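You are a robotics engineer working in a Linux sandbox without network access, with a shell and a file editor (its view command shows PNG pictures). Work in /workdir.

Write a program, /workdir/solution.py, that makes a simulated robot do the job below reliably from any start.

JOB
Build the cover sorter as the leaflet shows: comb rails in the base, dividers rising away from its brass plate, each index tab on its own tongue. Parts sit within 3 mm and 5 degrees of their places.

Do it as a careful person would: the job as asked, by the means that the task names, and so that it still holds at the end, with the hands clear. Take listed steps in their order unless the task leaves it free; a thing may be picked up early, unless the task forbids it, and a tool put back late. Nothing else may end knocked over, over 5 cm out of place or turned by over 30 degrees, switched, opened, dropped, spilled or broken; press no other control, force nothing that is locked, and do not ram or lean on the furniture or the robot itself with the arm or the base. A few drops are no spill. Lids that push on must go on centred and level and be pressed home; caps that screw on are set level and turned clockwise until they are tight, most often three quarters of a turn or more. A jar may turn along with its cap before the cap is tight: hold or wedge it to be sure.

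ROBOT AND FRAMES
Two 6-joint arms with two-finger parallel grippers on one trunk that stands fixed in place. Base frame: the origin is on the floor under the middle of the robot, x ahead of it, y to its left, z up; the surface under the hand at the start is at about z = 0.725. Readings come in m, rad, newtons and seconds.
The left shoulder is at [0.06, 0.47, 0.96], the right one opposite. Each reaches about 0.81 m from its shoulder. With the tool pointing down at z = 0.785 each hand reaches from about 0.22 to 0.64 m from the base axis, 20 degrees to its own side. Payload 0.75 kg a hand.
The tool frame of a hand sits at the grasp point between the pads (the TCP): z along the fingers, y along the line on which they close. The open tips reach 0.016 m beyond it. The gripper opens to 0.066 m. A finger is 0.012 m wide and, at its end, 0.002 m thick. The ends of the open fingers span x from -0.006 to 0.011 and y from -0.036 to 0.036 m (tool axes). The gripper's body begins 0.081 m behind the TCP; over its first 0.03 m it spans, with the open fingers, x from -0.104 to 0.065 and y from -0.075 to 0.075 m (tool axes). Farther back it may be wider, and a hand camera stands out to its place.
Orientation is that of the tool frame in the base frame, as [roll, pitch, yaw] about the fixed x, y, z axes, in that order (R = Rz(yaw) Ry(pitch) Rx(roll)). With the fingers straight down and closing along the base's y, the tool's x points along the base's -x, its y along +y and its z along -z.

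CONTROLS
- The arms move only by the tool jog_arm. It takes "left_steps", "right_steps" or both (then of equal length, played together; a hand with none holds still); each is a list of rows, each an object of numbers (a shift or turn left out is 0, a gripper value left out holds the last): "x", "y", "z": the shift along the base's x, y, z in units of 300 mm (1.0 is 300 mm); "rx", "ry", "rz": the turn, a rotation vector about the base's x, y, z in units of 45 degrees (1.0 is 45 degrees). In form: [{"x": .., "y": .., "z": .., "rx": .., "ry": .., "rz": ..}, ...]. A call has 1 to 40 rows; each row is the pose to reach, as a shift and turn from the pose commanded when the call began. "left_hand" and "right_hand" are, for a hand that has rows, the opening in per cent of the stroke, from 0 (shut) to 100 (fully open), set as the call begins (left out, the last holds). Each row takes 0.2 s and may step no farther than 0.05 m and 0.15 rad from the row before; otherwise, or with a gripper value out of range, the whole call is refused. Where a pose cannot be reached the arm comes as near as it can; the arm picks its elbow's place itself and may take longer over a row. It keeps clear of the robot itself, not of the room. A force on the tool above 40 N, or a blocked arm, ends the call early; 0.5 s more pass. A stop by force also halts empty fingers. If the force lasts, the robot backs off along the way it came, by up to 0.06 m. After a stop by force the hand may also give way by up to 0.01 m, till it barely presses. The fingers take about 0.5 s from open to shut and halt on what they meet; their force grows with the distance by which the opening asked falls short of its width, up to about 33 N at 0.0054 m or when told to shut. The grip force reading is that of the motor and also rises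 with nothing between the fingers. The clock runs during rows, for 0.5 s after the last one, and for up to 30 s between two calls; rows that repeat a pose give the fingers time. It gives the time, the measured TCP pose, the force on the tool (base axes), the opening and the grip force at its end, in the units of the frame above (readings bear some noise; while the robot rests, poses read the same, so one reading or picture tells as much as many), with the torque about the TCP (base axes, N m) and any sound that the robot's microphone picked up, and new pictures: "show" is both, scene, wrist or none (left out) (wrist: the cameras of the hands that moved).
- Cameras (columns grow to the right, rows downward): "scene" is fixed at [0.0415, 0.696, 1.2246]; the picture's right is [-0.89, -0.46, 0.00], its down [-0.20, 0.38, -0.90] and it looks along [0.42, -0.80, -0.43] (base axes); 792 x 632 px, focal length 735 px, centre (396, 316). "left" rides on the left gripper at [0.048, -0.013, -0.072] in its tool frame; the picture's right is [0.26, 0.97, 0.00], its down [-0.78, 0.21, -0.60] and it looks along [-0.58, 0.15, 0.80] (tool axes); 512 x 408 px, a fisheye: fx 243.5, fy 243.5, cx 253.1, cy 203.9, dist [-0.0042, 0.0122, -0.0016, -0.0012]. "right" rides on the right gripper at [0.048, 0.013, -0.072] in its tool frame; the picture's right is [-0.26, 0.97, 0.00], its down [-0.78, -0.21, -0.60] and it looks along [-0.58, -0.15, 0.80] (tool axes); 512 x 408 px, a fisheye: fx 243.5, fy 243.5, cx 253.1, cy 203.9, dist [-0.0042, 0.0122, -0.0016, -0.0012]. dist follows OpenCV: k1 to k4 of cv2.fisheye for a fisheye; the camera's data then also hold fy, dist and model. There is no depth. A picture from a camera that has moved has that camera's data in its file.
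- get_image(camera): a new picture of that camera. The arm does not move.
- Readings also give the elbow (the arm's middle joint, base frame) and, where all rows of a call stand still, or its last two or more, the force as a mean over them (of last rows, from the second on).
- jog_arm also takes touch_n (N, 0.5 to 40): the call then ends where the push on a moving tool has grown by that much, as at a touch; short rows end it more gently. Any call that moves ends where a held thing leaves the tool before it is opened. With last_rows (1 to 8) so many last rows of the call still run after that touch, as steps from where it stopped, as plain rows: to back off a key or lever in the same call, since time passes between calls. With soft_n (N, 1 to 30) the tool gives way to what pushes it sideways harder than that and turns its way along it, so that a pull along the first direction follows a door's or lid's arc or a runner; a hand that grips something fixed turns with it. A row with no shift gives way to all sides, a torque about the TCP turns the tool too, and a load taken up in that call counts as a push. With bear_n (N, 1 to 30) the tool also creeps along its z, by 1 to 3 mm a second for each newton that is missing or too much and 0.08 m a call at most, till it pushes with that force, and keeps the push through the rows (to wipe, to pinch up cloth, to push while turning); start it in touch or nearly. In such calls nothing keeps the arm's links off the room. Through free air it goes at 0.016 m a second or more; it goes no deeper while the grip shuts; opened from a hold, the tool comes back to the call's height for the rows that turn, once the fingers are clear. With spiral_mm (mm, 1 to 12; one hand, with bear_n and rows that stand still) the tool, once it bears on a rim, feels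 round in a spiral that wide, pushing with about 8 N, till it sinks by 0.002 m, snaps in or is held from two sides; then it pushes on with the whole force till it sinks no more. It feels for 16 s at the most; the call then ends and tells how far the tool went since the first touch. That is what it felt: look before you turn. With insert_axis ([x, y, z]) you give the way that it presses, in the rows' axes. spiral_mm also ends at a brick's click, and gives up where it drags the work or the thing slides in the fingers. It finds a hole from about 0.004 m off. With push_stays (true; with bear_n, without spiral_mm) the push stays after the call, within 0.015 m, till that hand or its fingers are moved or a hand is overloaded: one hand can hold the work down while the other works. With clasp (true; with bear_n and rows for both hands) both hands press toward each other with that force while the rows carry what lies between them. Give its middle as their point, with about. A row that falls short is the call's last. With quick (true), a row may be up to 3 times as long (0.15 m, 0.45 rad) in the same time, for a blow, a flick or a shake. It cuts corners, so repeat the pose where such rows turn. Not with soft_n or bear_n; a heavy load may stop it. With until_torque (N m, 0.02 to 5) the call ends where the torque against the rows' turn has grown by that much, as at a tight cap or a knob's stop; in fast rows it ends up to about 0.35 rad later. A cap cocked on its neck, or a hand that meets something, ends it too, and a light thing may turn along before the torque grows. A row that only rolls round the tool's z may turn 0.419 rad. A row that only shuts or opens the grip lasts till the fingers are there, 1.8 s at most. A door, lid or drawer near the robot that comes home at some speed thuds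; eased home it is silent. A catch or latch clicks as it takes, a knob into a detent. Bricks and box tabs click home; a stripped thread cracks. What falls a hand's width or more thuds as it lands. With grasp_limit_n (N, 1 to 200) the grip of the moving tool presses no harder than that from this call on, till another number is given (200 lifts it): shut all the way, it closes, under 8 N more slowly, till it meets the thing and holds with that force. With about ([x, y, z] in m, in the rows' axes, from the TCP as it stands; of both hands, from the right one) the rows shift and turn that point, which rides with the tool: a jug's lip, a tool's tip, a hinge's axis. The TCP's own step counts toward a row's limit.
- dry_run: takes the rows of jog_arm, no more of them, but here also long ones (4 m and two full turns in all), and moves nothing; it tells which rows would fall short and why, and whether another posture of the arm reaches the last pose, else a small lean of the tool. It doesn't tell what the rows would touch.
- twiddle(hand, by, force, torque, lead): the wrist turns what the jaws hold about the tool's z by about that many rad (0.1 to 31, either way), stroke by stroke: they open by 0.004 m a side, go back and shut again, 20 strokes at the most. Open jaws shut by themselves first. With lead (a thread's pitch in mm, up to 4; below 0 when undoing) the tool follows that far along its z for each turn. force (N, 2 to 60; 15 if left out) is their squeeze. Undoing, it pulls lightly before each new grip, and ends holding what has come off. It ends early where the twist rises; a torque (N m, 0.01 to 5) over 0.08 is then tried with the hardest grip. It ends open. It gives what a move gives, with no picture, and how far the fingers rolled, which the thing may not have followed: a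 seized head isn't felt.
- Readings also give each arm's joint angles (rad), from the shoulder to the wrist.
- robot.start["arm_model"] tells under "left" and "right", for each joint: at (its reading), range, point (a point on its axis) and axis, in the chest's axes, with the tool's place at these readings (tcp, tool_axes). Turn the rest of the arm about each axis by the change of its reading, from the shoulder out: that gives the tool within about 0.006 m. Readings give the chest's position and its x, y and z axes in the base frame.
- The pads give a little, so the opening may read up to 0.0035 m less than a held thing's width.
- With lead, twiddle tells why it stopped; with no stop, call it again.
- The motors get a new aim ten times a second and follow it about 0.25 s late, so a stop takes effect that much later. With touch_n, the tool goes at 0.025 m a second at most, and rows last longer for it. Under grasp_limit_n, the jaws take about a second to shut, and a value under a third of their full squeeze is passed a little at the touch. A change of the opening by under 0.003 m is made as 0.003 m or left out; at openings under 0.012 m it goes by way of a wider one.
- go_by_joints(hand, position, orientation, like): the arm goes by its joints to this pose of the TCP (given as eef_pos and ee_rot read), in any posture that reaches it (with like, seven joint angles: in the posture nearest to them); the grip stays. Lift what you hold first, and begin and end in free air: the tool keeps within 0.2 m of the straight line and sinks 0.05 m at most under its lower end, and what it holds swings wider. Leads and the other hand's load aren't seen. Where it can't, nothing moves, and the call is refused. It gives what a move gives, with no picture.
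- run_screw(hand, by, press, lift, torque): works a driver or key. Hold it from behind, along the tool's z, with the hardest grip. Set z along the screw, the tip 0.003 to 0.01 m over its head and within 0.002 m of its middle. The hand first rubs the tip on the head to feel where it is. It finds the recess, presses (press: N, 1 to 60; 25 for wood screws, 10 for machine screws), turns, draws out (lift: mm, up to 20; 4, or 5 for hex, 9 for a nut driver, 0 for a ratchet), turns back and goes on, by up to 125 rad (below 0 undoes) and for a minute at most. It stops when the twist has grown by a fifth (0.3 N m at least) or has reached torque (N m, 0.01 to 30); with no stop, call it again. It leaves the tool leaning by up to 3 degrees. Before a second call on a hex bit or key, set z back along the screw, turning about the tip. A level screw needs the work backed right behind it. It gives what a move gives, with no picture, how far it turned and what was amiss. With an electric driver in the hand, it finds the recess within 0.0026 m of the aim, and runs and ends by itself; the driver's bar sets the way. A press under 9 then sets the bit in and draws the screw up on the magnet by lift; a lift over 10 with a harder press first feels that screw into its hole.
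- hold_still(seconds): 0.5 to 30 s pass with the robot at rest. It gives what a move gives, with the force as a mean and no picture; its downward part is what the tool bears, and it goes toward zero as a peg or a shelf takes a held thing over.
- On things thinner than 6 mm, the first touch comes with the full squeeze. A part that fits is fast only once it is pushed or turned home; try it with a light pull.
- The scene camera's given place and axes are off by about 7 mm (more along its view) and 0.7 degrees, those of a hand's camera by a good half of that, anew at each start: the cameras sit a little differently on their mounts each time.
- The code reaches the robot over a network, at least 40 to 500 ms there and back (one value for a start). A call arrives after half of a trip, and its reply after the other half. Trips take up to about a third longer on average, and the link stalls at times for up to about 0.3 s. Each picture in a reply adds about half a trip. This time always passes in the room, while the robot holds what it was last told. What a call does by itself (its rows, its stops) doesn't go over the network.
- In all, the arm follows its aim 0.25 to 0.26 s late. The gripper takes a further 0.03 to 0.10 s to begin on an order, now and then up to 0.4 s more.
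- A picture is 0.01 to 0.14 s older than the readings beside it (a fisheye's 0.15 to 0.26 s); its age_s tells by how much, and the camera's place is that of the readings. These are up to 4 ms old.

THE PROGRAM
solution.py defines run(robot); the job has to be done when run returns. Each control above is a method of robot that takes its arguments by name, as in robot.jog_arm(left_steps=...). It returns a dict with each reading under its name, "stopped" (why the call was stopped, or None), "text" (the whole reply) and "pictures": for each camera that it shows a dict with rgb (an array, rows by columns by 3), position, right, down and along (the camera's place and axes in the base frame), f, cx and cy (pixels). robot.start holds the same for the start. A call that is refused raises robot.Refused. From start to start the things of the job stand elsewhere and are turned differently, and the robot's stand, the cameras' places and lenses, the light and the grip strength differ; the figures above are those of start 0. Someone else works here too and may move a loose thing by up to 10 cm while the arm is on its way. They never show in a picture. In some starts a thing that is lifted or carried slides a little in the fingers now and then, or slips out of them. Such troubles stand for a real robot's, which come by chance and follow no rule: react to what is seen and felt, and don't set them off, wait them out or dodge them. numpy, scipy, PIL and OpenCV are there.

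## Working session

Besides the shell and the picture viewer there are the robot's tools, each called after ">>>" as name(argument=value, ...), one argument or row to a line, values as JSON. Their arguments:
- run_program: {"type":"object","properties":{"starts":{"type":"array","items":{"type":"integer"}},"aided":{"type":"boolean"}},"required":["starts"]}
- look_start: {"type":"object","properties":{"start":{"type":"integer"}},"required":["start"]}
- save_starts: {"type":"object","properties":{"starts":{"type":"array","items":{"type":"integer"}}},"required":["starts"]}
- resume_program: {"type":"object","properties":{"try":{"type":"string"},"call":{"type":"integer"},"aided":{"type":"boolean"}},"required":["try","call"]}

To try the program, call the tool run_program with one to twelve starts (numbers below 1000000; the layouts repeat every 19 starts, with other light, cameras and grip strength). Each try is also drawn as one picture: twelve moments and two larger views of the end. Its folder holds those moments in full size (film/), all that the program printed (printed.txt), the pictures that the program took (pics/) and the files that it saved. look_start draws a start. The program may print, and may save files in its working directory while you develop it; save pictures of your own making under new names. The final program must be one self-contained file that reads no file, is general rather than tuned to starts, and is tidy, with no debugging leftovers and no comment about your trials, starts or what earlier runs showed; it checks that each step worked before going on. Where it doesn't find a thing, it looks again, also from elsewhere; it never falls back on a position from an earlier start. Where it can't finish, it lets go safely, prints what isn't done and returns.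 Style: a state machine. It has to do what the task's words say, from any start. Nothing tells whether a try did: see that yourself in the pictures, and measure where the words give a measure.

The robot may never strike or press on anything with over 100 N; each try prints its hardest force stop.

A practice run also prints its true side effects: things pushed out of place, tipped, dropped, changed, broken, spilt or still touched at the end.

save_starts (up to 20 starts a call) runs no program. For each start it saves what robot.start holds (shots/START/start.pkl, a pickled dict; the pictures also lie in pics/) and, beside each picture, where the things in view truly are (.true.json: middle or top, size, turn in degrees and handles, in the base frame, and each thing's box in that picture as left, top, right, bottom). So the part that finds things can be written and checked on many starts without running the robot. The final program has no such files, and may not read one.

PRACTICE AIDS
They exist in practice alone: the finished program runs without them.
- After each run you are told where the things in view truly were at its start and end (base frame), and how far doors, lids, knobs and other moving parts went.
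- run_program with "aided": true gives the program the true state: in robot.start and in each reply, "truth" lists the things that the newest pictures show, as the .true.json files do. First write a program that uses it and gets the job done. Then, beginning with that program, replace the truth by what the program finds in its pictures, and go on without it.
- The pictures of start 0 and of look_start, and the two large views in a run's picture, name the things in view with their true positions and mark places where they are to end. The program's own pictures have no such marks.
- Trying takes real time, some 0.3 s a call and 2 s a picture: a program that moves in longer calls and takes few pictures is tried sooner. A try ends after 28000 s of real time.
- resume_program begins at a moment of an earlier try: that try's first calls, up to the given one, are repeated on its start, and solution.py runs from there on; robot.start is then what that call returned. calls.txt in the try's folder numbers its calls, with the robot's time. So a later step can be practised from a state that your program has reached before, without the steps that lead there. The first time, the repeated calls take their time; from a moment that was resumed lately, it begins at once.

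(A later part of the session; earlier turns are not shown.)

```bash
cd /workdir; export OMP_NUM_THREADS=1; python dev/judge.py runs/025_*; cat dev/tv.sh; for s in 6 44 100; do echo == $s; dev/tv.sh 025_start$s | head -70; done
```

```text
runs/025_start100 OK div3:1.1/0 yel3:1.1/0 div1:1.0/0 maxtilt 0
runs/025_start113 OK div3:1.5/0 red1:1.4/0 div6:1.4/0 maxtilt 0
runs/025_start44 OK div3:1.1/0 div5:0.9/0 ora2:0.8/0 maxtilt 0
runs/025_start6 OK ora2:1.5/0 red1:1.4/0 yel3:1.1/0 maxtilt 0
runs/025_start98 OK red1:1.3/0 gre4:1.0/0 pur6:0.9/0 maxtilt 0
runs/025_start99 OK yel3:1.0/0 pur6:1.0/0 ora2:0.9/0 maxtilt 0
#!/bin/bash
grep -v "^[0-9]* [0-9]*    \(   fit\|bring\|steady\|look\|base\)" runs/$1/trace.txt | grep -v "GRASP ->\|APPROACH ->\|SEAT ->\|CARRY -> \|SITE -> CHOOSE\|RELEASE -> \|LIFT -> \|RECOVER ->\|SEARCH ->" | cut -c1-${2:-170}
== 6
23 80 SURVEY -> SEARCH base [404.4 -43.1 724.9] -90.6
23 80 CHOOSE -> APPROACH comb rail left grip [-19.3 0.0 43.4][ 0.34  0.   -0.94] cost 1.8 home False goal [405.3 44.9 736.9] -1
73 177 CHOOSE -> APPROACH comb rail right grip [-19.7 0.0 43.0][ 0.42  0.   -0.91] cost 0.2 home True goal [403.7 -132.5 736.9] -1
108 248 CHOOSE -> APPROACH comb rail left grip [-19.3 0.0 43.4][ 0.34  0.   -0.94] cost 0.1 home True goal [407.0 44.3 736.8] -1
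144 324 CHOOSE -> APPROACH divider 7 right grip [19.3 -0.0 117.4][-0.34  0.   -0.94] cost 0.1 home True goal [489.9 -45.2 744.9] -91
188 406 CHOOSE -> APPROACH divider 6 right grip [18.0 -0.0 107.7][-0.09  0.   -1.  ] cost 1.0 home True goal [460.8 -46.6 744.8] -91
232 481 CHOOSE -> APPROACH divider 5 right grip [-10.0 -0.0 96.7][-0.09  0.   -1.  ] cost 0.8 home True goal [432.9 -46.2 744.9] -91
280 560 CHOOSE -> APPROACH divider 4 right grip [-10.5 -0.0 86.0][ 0.  0. -1.] cost 1.1 home True goal [404.5 -45.5 744.9] -91
325 634 CHOOSE -> APPROACH divider 3 right grip [18.0 -0.0 74.7][-0.09  0.   -1.  ] cost 0.9 home True goal [376.5 -44.7 744.8] -91
361 702 CHOOSE -> APPROACH divider 2 right grip [-10.0 -0.0 63.7][-0.09  0.   -1.  ] cost 0.9 home True goal [348.5 -44.0 744.8] -91
402 774 CHOOSE -> APPROACH divider 1 right grip [18.0 -0.0 52.7][-0.09  0.   -1.  ] cost 0.9 home True goal [320.5 -43.4 744.8] -91
449 852 CHOOSE -> APPROACH green tab left grip [-6.0 0.0 20.4][ 0.5   0.   -0.87] cost 0.9 home True goal [432.5 -59.0 845.1] -91
477 912 CHOOSE -> APPROACH blue tab left grip [3.5 -0.0 23.0][ 0.  0. -1.] cost 1.6 home False goal [349.3 25.6 811.9] -91
504 969 CHOOSE -> APPROACH blue tab right grip [4.0 -0.0 22.7][-0.09  0.   -1.  ] cost 0.0 home True goal [459.8 -89.1 856.4] -91
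534 1030 CHOOSE -> APPROACH purple tab left grip [3.5 -0.0 23.0][ 0.  0. -1.] cost 1.6 home False goal [349.0 24.7 812.4] 89
564 1094 CHOOSE -> APPROACH purple tab right grip [4.0 -0.0 22.7][-0.09  0.   -1.  ] cost 0.0 home True goal [487.3 -117.4 867.6] -91
594 1156 CHOOSE -> APPROACH red tab left grip [-3.5 0.0 23.0][ 0.  0. -1.] cost 0.0 home True goal [348.8 24.5 812.4] 89
626 1218 CHOOSE -> APPROACH orange tab left grip [3.5 -0.0 23.0][ 0.  0. -1.] cost 0.1 home True goal [376.7 -4.0 823.4] 89
656 1272 CHOOSE -> APPROACH yellow tab left grip [4.9 -0.0 21.9][-0.26  0.   -0.97] cost 0.4 home True goal [404.2 -32.2 834.4] 89
689 1342 CHOOSE -> INSPECT 
694 1360 INSPECT -> FINISH 
695 1366 FINISH -> DONE 
== 44
23 86 SURVEY -> SEARCH base [403.4 -43.9 724.9] -90.8
23 86 CHOOSE -> APPROACH comb rail left grip [-19.3 0.0 43.4][ 0.34  0.   -0.94] cost 1.8 home False goal [404.7 44.1 737.0] -1
58 174 CHOOSE -> APPROACH comb rail right grip [-19.7 0.0 43.0][ 0.42  0.   -0.91] cost 0.2 home True goal [402.1 -133.2 737.1] -2
94 258 CHOOSE -> APPROACH comb rail left grip [-19.3 0.0 43.4][ 0.34  0.   -0.94] cost 0.1 home True goal [407.0 43.7 736.9] -1
128 342 CHOOSE -> APPROACH divider 7 right grip [19.3 -0.0 117.4][-0.34  0.   -0.94] cost 0.1 home True goal [489.2 -47.5 745.4] -91
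166 430 CHOOSE -> APPROACH divider 6 right grip [18.0 -0.0 107.7][-0.09  0.   -1.  ] cost 0.9 home True goal [461.4 -46.7 745.3] -91
202 506 CHOOSE -> APPROACH divider 5 right grip [-10.0 -0.0 96.7][-0.09  0.   -1.  ] cost 1.0 home True goal [433.2 -47.1 745.1] -91
244 591 CHOOSE -> APPROACH divider 4 right grip [-10.5 -0.0 86.0][ 0.  0. -1.] cost 1.0 home True goal [405.1 -45.9 745.1] -91
278 664 CHOOSE -> APPROACH divider 3 right grip [18.0 -0.0 74.7][-0.09  0.   -1.  ] cost 0.9 home True goal [376.9 -45.0 745.1] -91
319 750 CHOOSE -> APPROACH divider 2 right grip [10.0 0.0 63.7][ 0.09  0.   -1.  ] cost 0.9 home True goal [349.0 -43.6 744.9] -91
360 836 CHOOSE -> APPROACH divider 1 right grip [-18.0 0.0 52.7][ 0.09  0.   -1.  ] cost 0.8 home True goal [320.9 -42.7 744.7] 89
398 916 CHOOSE -> APPROACH green tab left grip [-6.0 0.0 20.4][ 0.5   0.   -0.87] cost 0.9 home True goal [433.0 -58.5 845.5] -91
423 982 CHOOSE -> APPROACH blue tab left grip [3.5 -0.0 23.0][ 0.  0. -1.] cost 1.6 home False goal [350.8 26.4 811.7] -91
452 1050 CHOOSE -> APPROACH blue tab right grip [4.0 -0.0 22.7][-0.09  0.   -1.  ] cost 0.1 home True goal [460.1 -88.1 856.7] -91
486 1127 CHOOSE -> APPROACH purple tab left grip [3.5 -0.0 23.0][ 0.  0. -1.] cost 1.6 home False goal [350.3 25.8 812.4] 89
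516 1202 CHOOSE -> APPROACH purple tab right grip [4.0 -0.0 22.7][-0.09  0.   -1.  ] cost 0.0 home True goal [487.8 -116.7 867.8] -91
542 1267 CHOOSE -> APPROACH red tab left grip [-3.5 0.0 23.0][ 0.  0. -1.] cost 0.0 home True goal [350.2 25.5 812.5] -91
576 1341 CHOOSE -> APPROACH orange tab left grip [3.5 -0.0 23.0][ 0.  0. -1.] cost 0.1 home True goal [377.6 -2.8 823.4] 89
603 1404 CHOOSE -> APPROACH yellow tab left grip [4.9 -0.0 21.9][-0.26  0.   -0.97] cost 0.5 home True goal [405.1 -31.1 834.5] 89
635 1484 CHOOSE -> INSPECT 
640 1506 INSPECT -> FINISH 
641 1512 FINISH -> DONE 
== 100
21 40 SURVEY -> SEARCH base [527.2 -9.5 725.0] -76.3
21 40 SITE -> APPROACH red tab left grip [3.5 -0.0 23.0][ 0.  0. -1.] cost 0.1 home False goal [420.0 345.0 725.0] 0
40 116 SITE -> APPROACH base left grip [-98.2 -23.5 30.5][ 0.  0. -1.] cost 0.2 home False goal [407.2 26.3 725.0] -88
81 189 SLIDE -> SITE base [409.7 26.9 724.9] -86.2
81 189 CHOOSE -> APPROACH comb rail left grip [20.0 -0.0 42.4][-0.5   0.   -0.87] cost 0.7 home True goal [415.6 -60.9 737.0] -176
114 260 CHOOSE -> APPROACH comb rail left grip [-8.7 -0.0 43.4][-0.34  0.   -0.94] cost 0.1 home True goal [404.4 113.9 736.8] 4
150 320 CHOOSE -> APPROACH divider 7 right grip [20.5 -0.0 115.3][-0.64  0.   -0.77] cost 0.3 home True goal [494.3 32.4 744.8] -86
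195 398 CHOOSE -> APPROACH divider 6 right grip [20.0 -0.0 105.4][-0.5   0.   -0.87] cost 2.0 home True goal [466.4 29.8 744.7] -86
235 466 CHOOSE -> APPROACH divider 5 right grip [-8.3 -0.0 95.0][-0.42  0.   -0.91] cost 1.7 home True goal [438.4 27.7 744.7] -86
276 533 CHOOSE -> APPROACH divider 4 right grip [46.0 -0.0 85.7][-0.09  0.   -1.  ] cost 1.4 home True goal [410.3 25.7 744.9] -86
319 604 CHOOSE -> APPROACH divider 3 right grip [18.0 -0.0 74.7][-0.09  0.   -1.  ] cost 0.9 home True goal [382.2 23.0 744.7] -86
326 621 LIFT TROUBLE Trouble('the divider 3 has slipped out of the fingers')
348 666 SURVEY -> SEARCH base [410.3 25.1 725.0] -85.6
355 697    search divider 3 [483.8 -269.7 766.0] True [0.47 0.48 0.48 0.68 0.61 0.33 0.33 0.14 0.33] [482.6 -274.8 735.7] up [-0.08  0.    1.  ]
355 697 CHOOSE -> APPROACH divider 3 right grip [18.0 -0.0 74.7][-0.09  0.   -1.  ] cost 0.9 home True goal [381.9 23.3 744.9] -86
401 783 CHOOSE -> APPROACH divider 2 right grip [-10.0 -0.0 63.7][-0.09  0.   -1.  ] cost 0.9 home True goal [354.1 21.0 744.8] -86
448 859 CHOOSE -> APPROACH divider 1 right grip [18.0 -0.0 52.7][-0.09  0.   -1.  ] cost 0.8 home True goal [326.5 18.8 744.8] -86
494 935 CHOOSE -> APPROACH green tab left grip [4.9 -0.0 21.9][-0.26  0.   -0.97] cost 0.5 home True goal [439.7 13.1 844.9] 94
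530 998 CHOOSE -> APPROACH blue tab left grip [0.6 -0.0 23.9][ 0.42 -0.   -0.91] cost 0.9 home True goal [469.3 -12.3 856.4] -86
579 1081 RELEASE TROUBLE Trouble('the blue tab does not sit right')
599 1124 SURVEY -> SEARCH base [410.3 25.0 724.9] -85.7
599 1124 CHOOSE -> APPROACH blue tab right grip [-0.6 0.0 23.9][-0.42  0.   -0.91] cost 0.7 home True goal [472.2 -12.7 858.2] -86
628 1184 CHOOSE -> APPROACH purple tab left grip [-0.0 -1.8 23.7][-0.   -0.26 -0.97] cost 3.0 home False goal [378.6 65.2 823.2] -86
664 1258 CHOOSE -> APPROACH purple tab right grip [-0.6 0.0 23.9][-0.42  0.   -0.91] cost 0.6 home True goal [499.0 -38.4 867.6] -86
696 1322 CHOOSE -> APPROACH red tab left grip [3.5 -0.0 23.0][ 0.  0. -1.] cost 0.0 home True goal [348.8 91.1 812.0] 94
729 1385 CHOOSE -> APPROACH orange tab left grip [-3.5 0.0 23.0][ 0.  0. -1.] cost 0.0 home True goal [378.9 65.2 823.3] 94
759 1440 CHOOSE -> APPROACH yellow tab left grip [-0.0 -3.5 23.0][ 0.  0. -1.] cost 0.4 home True goal [408.7 39.1 834.2] -86
787 1497 CHOOSE -> INSPECT 
792 1518 INSPECT -> FINISH 
793 1525 FINISH -> DONE 
```

```bash
cd /workdir; cat src/d_world.py src/e_motion.py
```

```text
# --------------------------------------------------------------------------------------
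# The world: one Kalman filter over the arms' errors and the poses of all things
# --------------------------------------------------------------------------------------
OFFSET_SPREAD = (0.025, 0.018, 0.02, 0.055, 0.035, 0.045)
SAG_SPREAD = (1e-6, 0.0015, 0.001, 0.012, 0.02, 1e-6)
PLAY_SPREAD = np.array((0.0012, 0.0015, 0.0012, 0.003, 0.003, 0.002))
READING_SPREAD = 0.0004
MOUNT_SPREAD = (0.0035, 0.0035, 0.0045, 0.004, 0.004, 0.004)
TRIPOD_SPREAD = (0.005, 0.005, 0.009, 0.009, 0.009, 0.009)
EDGE_SPREAD, EDGE_LEEWAY = 0.0002, 0.0006
FEWEST_POINTS = 9


def on_table(shift, turn):
    """The spreads of a thing that stands on the table."""
    return (shift, shift, 1e-4, 5e-4, 5e-4, turn)


class Body:
    """A frame that rides on a parent (a hand, another body or the room), maybe with a shape."""

    def __init__(self, name, shape, local, parent, slots):
        self.name, self.shape, self.local, self.parent, self.slots = name, shape, local, parent, slots
        self.present = False

    def pose(self):
        return self.local if self.parent is None else self.parent.pose() @ self.local

    def twists(self, size):
        """How each entry of the filter's state moves this body."""
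        twists = np.zeros((6, size)) if self.parent is None else self.parent.twists(size)
        twists[:, self.slots] += frame_twists(self.pose())
        return twists

    def shift(self, change):
        self.local = self.local @ nudge(change[self.slots])

    def corners(self):
        return transform(self.pose(), self.shape.corners())

    def root(self):
        return self.parent.root() if isinstance(self.parent, Body) else self

    def rides_on(self, frame):
        return self is frame or isinstance(self.parent, Body) and self.parent.rides_on(frame)


class Hand:
    """Where a tool truly is: the arm's readings plus each joint's offset, sag and play."""

    def __init__(self, arm, slots):
        self.arm, self.name, self.slots = arm, arm.name, slots
        self.local = np.zeros(18)
        self.camera = self.fingers = self.drive = None
        self.take_reading()

    def take_reading(self):
        self.joints = self.arm.joints
        self.loads = self.arm.loads(self.joints)
        self._chain = (None, None)

    def error(self, joints=None):
        """True minus read joint angles, here or at other joint angles."""
        loads = self.loads if joints is None else self.arm.loads(joints)
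        return self.local[:6] + self.local[6:12] * loads + self.local[12:]

    def joints_for(self, tools):
        """The readings at which the tool truly has these poses."""
        joints = self.arm.solve(tools)
        return joints - self.error(joints - self.error())

    def poses_at(self, joints):
        return self.arm.forward(joints + self.error(joints))

    def chain(self):
        if self._chain[0] is not self.local:
            self._chain = (self.local, self.arm.chain(self.joints + self.error()))
        return self._chain[1]

    def pose(self):
        return self.chain()[0]

    def pieces(self):
        """Convex pieces that cover the hand and its arm, in the room."""
        tool, _, points = self.chain()
        boxes = [np.array(list(product(*box.T))) for box in HAND_BOXES]
        cube = np.array(list(product((-0.04, 0.04), repeat=3)))
        return ([transform(tool, piece) for piece in finger_pieces(self.arm.opening) + boxes]
                + [np.r_[a + cube, b + cube] for a, b in zip(points[1:3], points[2:4])])

    def twists(self, size):
        _, axes, points = self.chain()
        joint_twists = np.r_[np.cross(points, axes).T, axes.T]
        twists = np.zeros((6, size))
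        twists[:, self.slots] = np.hstack([joint_twists, joint_twists * self.loads, joint_twists])
        return twists

    def shift(self, change):
        self.local = self.local + change[self.slots]


class Sighting:
    """The edge points of some bodies that a camera ought to see, and where in the picture."""

    def __init__(self, picture, camera, bodies, hiders, spacing=3.0):
        self.picture, self.camera, self.bodies = picture, camera, bodies
        eye, found = camera.pose(), [np.zeros((0, 11))]
        for number, body in enumerate(bodies):
            shape, seen_from = body.shape, inverse(eye) @ body.pose()
            facing, points = shape.seen_from(inverse(seen_from)[:3, 3])
            chosen = np.flatnonzero(facing)
            pixels = picture.project(transform(seen_from, points[chosen]))
            further = picture.project(transform(seen_from, points[chosen] + 1e-4 * shape.directions[chosen]))
            apart = np.linalg.norm(further - pixels, axis=1) / 1e-4 * shape.strides[chosen]
            chosen = chosen[(apart >= spacing) & (picture.lookup(picture.usable, pixels) > 0)]
            found.append(np.c_[transform(body.pose(), shape.points[chosen]), points[chosen], shape.directions[chosen],
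                               np.full(len(chosen), number), shape.edges[chosen]])
        found = np.concatenate(found)
        for hider in hiders:
            into = inverse(hider.pose())
            found = found[~hider.shape.hides(transform(into, eye[:3, 3]), transform(into, found[:, :3]))]
        self.local, self.local_directions, self.owner = found[:, 3:6], found[:, 6:9], found[:, 9]
        self.edge_starts = np.diff(found[:, 9:], axis=0, prepend=-1).any(axis=1)
        self.scale = picture.focal[0] / np.linalg.norm(found[:, :3] - eye[:3, 3], axis=1)
        self.agreement = np.zeros(len(found))
        self.refresh()

    def refresh(self):
        """Project the points anew, and find how world twists move their pixels."""
        points, self.directions = np.zeros_like(self.local), np.zeros_like(self.local)
        for number, body in enumerate(self.bodies):
            mine, place = self.owner == number, body.pose()
            points[mine] = transform(place, self.local[mine])
            self.directions[mine] = self.local_directions[mine] @ place[:3, :3].T
        into = inverse(self.camera.pose())
        self.pixels = self.picture.project(transform(into, points))
        slopes = np.stack([self.picture.project(transform(into, points + 1e-5 * axis)) - self.pixels
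                           for axis in np.eye(3)], axis=2) / 1e-5
        tangents = np.einsum("nij,nj->ni", slopes, self.directions)
        self.normals = tangents[:, ::-1] * (-1, 1) / (np.linalg.norm(tangents, axis=1, keepdims=True) + 1e-9)
        self.flow = np.concatenate([slopes, np.cross(points[:, None], slopes)], axis=2)

    def measure(self, reach, size):
        """How far off each point's edge is found, how clear it is, and how the filter's state moves the point."""
        self.refresh()
        wrenches, eye = np.einsum("ni,nij->nj", self.normals, self.flow), self.camera.twists(size)
        jacobian = np.zeros((len(wrenches), size))
        for number, body in enumerate(self.bodies):
            jacobian[self.owner == number] = wrenches[self.owner == number] @ (body.twists(size) - eye)
        return *self.picture.find_edges(self.pixels, self.normals, reach), jacobian

    def crowded(self):
        """Points with another edge so close beside them that the two blur into one."""
        crowded = np.zeros(len(self.pixels), bool)
        if len(self.pixels) > 1:
            a, b = cKDTree(self.pixels).query_pairs(3.6, output_type="ndarray").T
            beside = np.abs(((self.pixels[a] - self.pixels[b]) * self.normals[a]).sum(axis=1))
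            parallel = np.abs((self.normals[a] * self.normals[b]).sum(axis=1)) > 0.9
            close = parallel & (beside > 0.3) & (beside < 2.4)
            crowded[a[close]] = crowded[b[close]] = True
        return crowded

    def share(self):
        return self.agreement.sum() / (len(self.pixels) + 2)


def share_found(sightings):
    """The share of a thing's points that agree in its best view, and their number.

    Edges fit wherever they slide along themselves, so those that run its main way and the others both have to agree.
    """
    if not sightings:
        return 0.0, 0
    best = max(sightings, key=Sighting.share)
    directions, agreement = map(np.concatenate, zip(*[(sighting.directions, sighting.agreement) for sighting in sightings]))
    along = np.abs(directions @ np.linalg.eigh(directions.T @ directions)[1][:, -1]) > 0.7
    return min([best.share()] + [2 * agreement[some].mean() for some in (along, ~along) if some.sum() >= 30]), len(best.pixels)


class World:
    def __init__(self, arms):
        self.covariance = np.zeros((0, 0))
        self.frames = []
        self.random = np.random.default_rng(0)
        self.hands = {}
        for name, arm in arms.items():
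            hand = Hand(arm, self._allot(np.r_[OFFSET_SPREAD, SAG_SPREAD, PLAY_SPREAD]))
            self.frames.append(hand)
            self.hands[name] = hand
            self.impose(hand, None, arm.forward(arm.joints), (0.004, 0.004, 0.005, 1, 1, 1))

    def _allot(self, spreads):
        size = len(self.covariance)
        self.covariance = np.pad(self.covariance, (0, len(spreads)))
        self.covariance[size:, size:] = np.diag(np.square(spreads))
        return slice(size, size + len(spreads))

    def add(self, name, shape, local, parent, spreads):
        body = Body(name, shape, local, parent, self._allot(spreads))
        self.frames.append(body)
        return body

    def solids(self):
        return [frame for frame in self.frames if isinstance(frame, Body) and frame.present and frame.root().present]

    def twists(self, frame):
        return frame.twists(len(self.covariance))

    def loosen(self, body, spreads):
        """The body may have moved by about this much, in its own axes."""
        self.covariance[body.slots, body.slots] += np.diag(np.square(spreads))

    def put(self, body, local, parent, spreads):
        """Forget what was known of a body and set it down anew."""
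        body.local, body.parent = local, parent
        self.covariance[body.slots] = 0
        self.covariance[:, body.slots] = 0
        self.loosen(body, spreads)

    def attach(self, body, parent):
        """From now on the body rides on another parent; it stays where it is."""
        place, moved_by = body.pose(), self.twists(body)
        if parent is not None:
            moved_by -= self.twists(parent)
        change = np.eye(len(self.covariance))
        change[body.slots] = np.linalg.solve(frame_twists(place), moved_by)
        self.covariance = change @ self.covariance @ change.T
        body.local, body.parent = place if parent is None else inverse(parent.pose()) @ place, parent

    def turn_frame(self, body, turn):
        """Describe a body that is the same after a turn by the turned frame."""
        change = np.eye(len(self.covariance))
        change[body.slots, body.slots] = np.kron(np.eye(2), turn[:3, :3].T)
        body.local, self.covariance = body.local @ turn, change @ self.covariance @ change.T

    def _own_moves(self, frame, relative_to):
        moved_by = self.twists(frame) - (0 if relative_to is None else self.twists(relative_to))
        return np.linalg.solve(frame_twists(frame.pose()), moved_by)

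    def spread(self, frame, relative_to=None):
        """How well a frame's pose is known, in its own axes."""
        moved_by = self._own_moves(frame, relative_to)
        return np.sqrt(np.diag(moved_by @ self.covariance @ moved_by.T))

    def impose(self, frame, relative_to, local, spreads):
        """Learn that a frame has this pose relative to another one (or the room), within these spreads."""
        off = inverse(frame.pose()) @ (local if relative_to is None else relative_to.pose() @ local)
        moved_by = self._own_moves(frame, relative_to)
        shared = moved_by @ self.covariance
        gain = np.linalg.solve(shared @ moved_by.T + np.diag(np.square(spreads)), shared).T
        self.restore(self.snapshot(), gain @ np.r_[off[:3, 3], rotation_vector(off)])
        self.covariance -= gain @ shared

    def take_readings(self):
        """A joint's play is partly forgotten as the arm moves."""
        for hand in self.hands.values():
            kept = np.exp(-np.abs(hand.arm.joints - hand.joints).max() / 0.3)
            play = slice(hand.slots.stop - 6, hand.slots.stop)
            hand.local = hand.local * np.r_[np.ones(12), np.full(6, kept)]
            self.covariance[play] *= kept
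            self.covariance[:, play] *= kept
            self.covariance[play, play] += np.diag((1 - kept ** 2) * PLAY_SPREAD ** 2)
            hand.take_reading()

    def snapshot(self):
        return [frame.local for frame in self.frames], self.covariance.copy()

    def restore(self, snapshot, change=None):
        """Go back to a snapshot, and then on by a change of the state."""
        for frame, local in zip(self.frames, snapshot[0]):
            frame.local = local
            if change is not None:
                frame.shift(change)
        self.covariance = snapshot[1].copy()

    def _sight(self, views, bodies):
        sightings = [Sighting(picture, camera, bodies, self.solids()) for picture, camera in views]
        return [sighting for sighting in sightings if len(sighting.pixels) >= FEWEST_POINTS]

    def _search(self, sightings):
        """The change of the state, within what is unknown, that lays the edges of one rigid piece on the pictures'."""
        moved_by = np.vstack([self.twists(sighting.bodies[0]) - self.twists(sighting.camera) for sighting in sightings])
        values, vectors = np.linalg.eigh(moved_by @ self.covariance @ moved_by.T)
        spreads = np.sqrt(np.maximum(values, 1e-16))
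        picks = [self.random.permutation(len(sighting.pixels))[:130] for sighting in sightings]
        flows = [sighting.flow[some] @ root
                 for sighting, some, root in zip(sightings, picks, np.split(vectors * spreads, len(sightings)))]
        stacked = np.concatenate(flows)
        _, sizes, directions = np.linalg.svd(stacked.reshape(-1, len(values)) / np.sqrt(len(stacked)), full_matrices=False)
        sizes, directions = sizes[:6], directions[:6]
        if sizes[0] < 0.6:
            return np.zeros(len(self.covariance))
        guesses = np.r_[np.zeros((1, 6)), 1.3 * self.random.standard_normal((int(min(3000, 60 + 25 * sizes[0] ** 2)), 6))]
        blur = max(1.0, sizes[0] / 4)
        while True:
            distance = np.hstack([
                sighting.picture.edge_distance(sighting.pixels[some] + np.tensordot(guesses @ directions, flow, (1, 2)),
                                               sighting.normals[some]) for sighting, some, flow in zip(sightings, picks, flows)])
            score = np.exp(-0.5 * (distance / blur) ** 2).mean(axis=1) - 0.006 * (guesses ** 2).sum(axis=1)
            guesses = guesses[np.argsort(-score)[:max(6, len(guesses) // 25)]]
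            if blur < 0.8:
                break
            steps = self.random.standard_normal((len(guesses) * 20, 6)) * np.minimum(0.7, 0.7 * blur / sizes)
            guesses = np.r_[guesses, np.repeat(guesses, 20, axis=0) + steps]
            blur *= 0.75
        return self.covariance @ moved_by.T @ (vectors / spreads) @ (guesses[0] @ directions)

    def _refine(self, sightings, prior, change, reaches):
        """Gauss-Newton on the edges, from a change of the prior. Returns the final change; the world is left there.

        Apart from the noise of its points, each edge may seem shifted as a whole by the light on it.
        """
        trust = np.concatenate([np.where(sighting.crowded(), 0.1, 1.0) / sighting.picture.spread ** 2 for sighting in sightings])
        scales = np.concatenate([sighting.scale for sighting in sightings])
        starts = np.flatnonzero(np.concatenate([sighting.edge_starts for sighting in sightings]))
        prior_information, firmness = np.linalg.inv(prior[1]), (EDGE_SPREAD * scales[starts]) ** -2
        for reach in reaches:
            self.restore(prior, change)
            offset, clarity, jacobian = (np.concatenate(column) for column in
                                         zip(*[sighting.measure(reach, len(change)) for sighting in sightings]))
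            step, both = np.zeros(len(change)), np.c_[jacobian, offset]
            for scale in (0.6 * reach, 0.4 * reach):
                weight = trust * clarity / (1 + ((offset - jacobian @ step) / scale) ** 2) ** 2
                by_edge = np.add.reduceat(weight[:, None] * both, starts)
                sums = both.T @ (weight[:, None] * both) - by_edge.T / (firmness + np.add.reduceat(weight, starts)) @ by_edge
                information = prior_information + sums[:-1, :-1]
                step = np.linalg.solve(information, sums[:-1, -1] - prior_information @ change)
            change = change + step
        self.restore(prior, change)
        covariance = np.linalg.inv(information)
        self.covariance = (covariance + covariance.T) / 2
        agreement = (np.abs(offset - jacobian @ step) < np.maximum(1.0, EDGE_LEEWAY * scales)) * np.minimum(1, 2 * clarity)
        for sighting, part in zip(sightings, np.split(agreement, np.cumsum([len(sighting.pixels) for sighting in sightings]))):
            sighting.agreement = part
        return change

    def _fit(self, views, piece):
        """Fit some bodies as one piece. Returns the change of the state and the sightings."""
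        prior, change = self.snapshot(), np.zeros(len(self.covariance))
        sightings = self._sight(views, piece)
        if sightings:
            change = self._search(sightings)
            self.restore(prior, change)
            sightings = self._sight(views, piece)
        return self._refine(sightings, prior, change, (3, 2, 2)) if sightings else change, sightings

    def _likeliest_fit(self, views, piece, frame, spreads):
        """Fit a piece as it stands and as if a frame had moved; that is believed only on clear evidence."""
        prior, best = self.snapshot(), None
        for scale in (0, 1, 2.5)[:1 if spreads is None else 3]:
            self.restore(prior)
            slack = np.zeros(6) if spreads is None else scale * np.array(spreads)
            self.loosen(frame, slack)
            change, sightings = self._fit(views, piece)
            evidence = sum((sighting.agreement - 0.4).sum() for sighting in sightings)
            doubt = 5 + 0.04 * min(400, sum(len(sighting.pixels) for sighting in sightings))
            if best is None or evidence > best[0] + doubt:
                best = (evidence, change, sightings, slack, self.snapshot())
        self.restore(best[-1])
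        return best[1:4]

    def observe(self, views, bodies, doubts=None, least=0.5):
        """Fit the bodies, one after the other and then together, to some pictures, and learn from that.

        A view is a picture and its camera. Doubts tell how far some frames may have moved unnoticed;
        such a frame is fitted in one piece with all that rides on it (a camera, with all that it sees).
        Returns for each body the share of its edges that were found, and the number of points in its best view.
        """
        for hand in self.hands.values():
            play = slice(hand.slots.stop - 6, hand.slots.stop)
            self.covariance[play, play] += np.eye(6) * READING_SPREAD ** 2
        doubts, before, total = doubts or {}, self.snapshot(), np.zeros(len(self.covariance))
        pieces = {frame: [body for body in self.solids() if frame.shape is None or body.rides_on(frame)] for frame in doubts}
        order = sorted({*bodies, *doubts}, key=lambda frame: (
            0 if frame not in doubts else -1 if len(pieces[frame]) > 1 else 1, frame.slots.start))
        report, matched = {}, {picture: [] for picture, _ in views}
        for frame in order:
            prior = self.snapshot()
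            change, sightings, slack = self._likeliest_fit(views, pieces.get(frame, [frame]), frame, doubts.get(frame))
            report[frame] = share_found(sightings)
            if report[frame][0] < least:
                self.restore(prior)
                continue
            total += change
            before[1][frame.slots, frame.slots] += np.diag(slack ** 2)
            for sighting in sightings:
                if sighting.share() >= least and frame.shape is not None:
                    matched[sighting.picture].append(frame)
        sightings = [sighting for view in views for sighting in self._sight([view], matched[view[0]]) if len(order) > 1]
        if sightings:
            self._refine(sightings, before, total, (2, 2))
        return report


# --------------------------------------------------------------------------------------
# Motion. A joint rests within a band round its aim; the aim is led by that much.
# --------------------------------------------------------------------------------------
SAG_UNLOADED = np.array([0, 0.005, 0, 0, -0.001, 0])
SAG_PER_LOAD = np.array([0, 0.0024, 0.0017, 0, 0.009, 0])
BAND_UNLOADED = np.array([0.0022, 0.0056, 0.003, 0.0025, 0.003, 0.0025])
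BAND_PER_LOAD = np.array([0, 0.0018, 0.001, 0, 0.003, 0])
LONGEST_SPAN = 0.602
JOINT_STEPS = np.array([0.05, 0.055, 0.08, 0.12, 0.11, 0.13])


class Drive:
    """Moves one arm through jog_arm and keeps track of what was commanded."""

    def __init__(self, robot, arm, listener):
        self.robot, self.arm, self.listener = robot, arm, listener
        self.command = arm.forward(arm.joints)
        self.in_step = False
        self.trim = np.zeros((2, 6))
        self.last_run = np.zeros(6)

    def aim(self):
        return self.arm.solve(self.command)

    def band(self, joints):
        """The leads with which the joints slide backward and forward."""
        loads = self.arm.loads(joints)
        sag, width = SAG_UNLOADED + SAG_PER_LOAD * loads, BAND_UNLOADED + BAND_PER_LOAD * np.abs(loads)
        return self.trim[0] - sag - width, self.trim[1] - sag + width

    def get_in_step(self):
        """Make the commanded pose a known one; only in free air."""
        target = self.arm.forward(self.arm.joints + np.mean(self.band(self.arm.joints), axis=0))
        like = np.insert(self.arm.joints * self.arm.signs, 2, 0)
        self.listener(self.robot.go_by_joints(
            hand=self.arm.name, position=target[:3, 3].tolist(), like=like.tolist(),
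            orientation=Rotation.from_matrix(target[:3, :3]).as_euler("xyz").tolist()))
        self.command, self.in_step = target, True

    def send(self, aims, hold=1, opening=None, show=None):
        """Command these joint vectors one after the other. Returns the reply of the last call."""
        poses, last = [], self.command
        for target in self.arm.forward(np.array(aims)):
            wrist = self.arm.wrist(target)
            target[:3, 3] -= wrist * max(0, 1 - LONGEST_SPAN / np.linalg.norm(wrist))
            poses += between(last, target, 0.045, 0.14)
            last = target
        poses += [last] * hold
        while poses:
            count = next((k for k, target in enumerate(poses[:40]) if turn_between(self.command, target) > 2.8), 40)
            batch, poses = poses[:count], poses[count:]
            arguments = {self.arm.name + "_steps": [self._row(target) for target in batch]}
            if opening is not None:
                arguments[self.arm.name + "_hand"] = float(np.clip(100 * opening / FULL_OPENING, 0, 100))
            if show and not poses:
                arguments["show"] = show
            reply = self.robot.jog_arm(**arguments)
            self.command = batch[-1]
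            self.listener(reply)
            if reply["stopped"] or "out of reach" in reply["text"]:
                self.command, self.in_step = self.arm.forward(self.arm.joints), False
                break
        return reply

    def _row(self, target):
        shift = (target[:3, 3] - self.command[:3, 3]) / 0.3
        turn = rotation_vector(target[:3, :3] @ self.command[:3, :3].T) / (np.pi / 4)
        return dict(zip(("x", "y", "z", "rx", "ry", "rz"), np.r_[shift, turn].tolist()))

    def follow(self, path, steady=False, **options):
        """Lead the joints along a path of readings.

        A steady move carries on with the leads that the last one left, so pushes add up;
        any other starts afresh, and learns from where the joints come to rest.
        """
        first, last, aims, run = self.arm.joints, self.arm.joints, [], np.zeros(6)
        backward, forward = self.band(last)
        share = (self.aim() - last - backward) / (forward - backward)
        least, most = 0, 1
        if steady:
            least = np.where(self.last_run < -0.001, share, np.minimum(0, share))
            most = np.where(self.last_run > 0.001, share, np.maximum(1, share))
        for joints in path:
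            step, last = joints - last, joints
            run = np.where(step * run < 0, 0, run) + step
            share = np.clip(share + step / 0.003, np.minimum(least, most), np.maximum(least, most))
            backward, forward = self.band(joints)
            aims.append(joints + backward + share * (forward - backward))
        reply = self.send(aims, **options)
        self.last_run = np.where((self.arm.joints - first) * run > 0, self.arm.joints - first, 0)
        if self.in_step and not steady:
            miss = np.clip(last - self.arm.joints, -0.006, 0.006)
            self.trim += 0.15 * miss * np.array([run < -0.015, run > 0.015])
        return reply

    def back_off(self, shift, **options):
        """Shift the tool, whether or not the commanded pose is known."""
        self.send([self.arm.solve(pose(shift) @ self.command)], **options)

    def relax(self, **options):
        """Aim at where the arm is, so that it presses on nothing."""
        self.last_run = np.zeros(6)
        return self.send([self.arm.joints + np.mean(self.band(self.arm.joints), axis=0)], **options)
```

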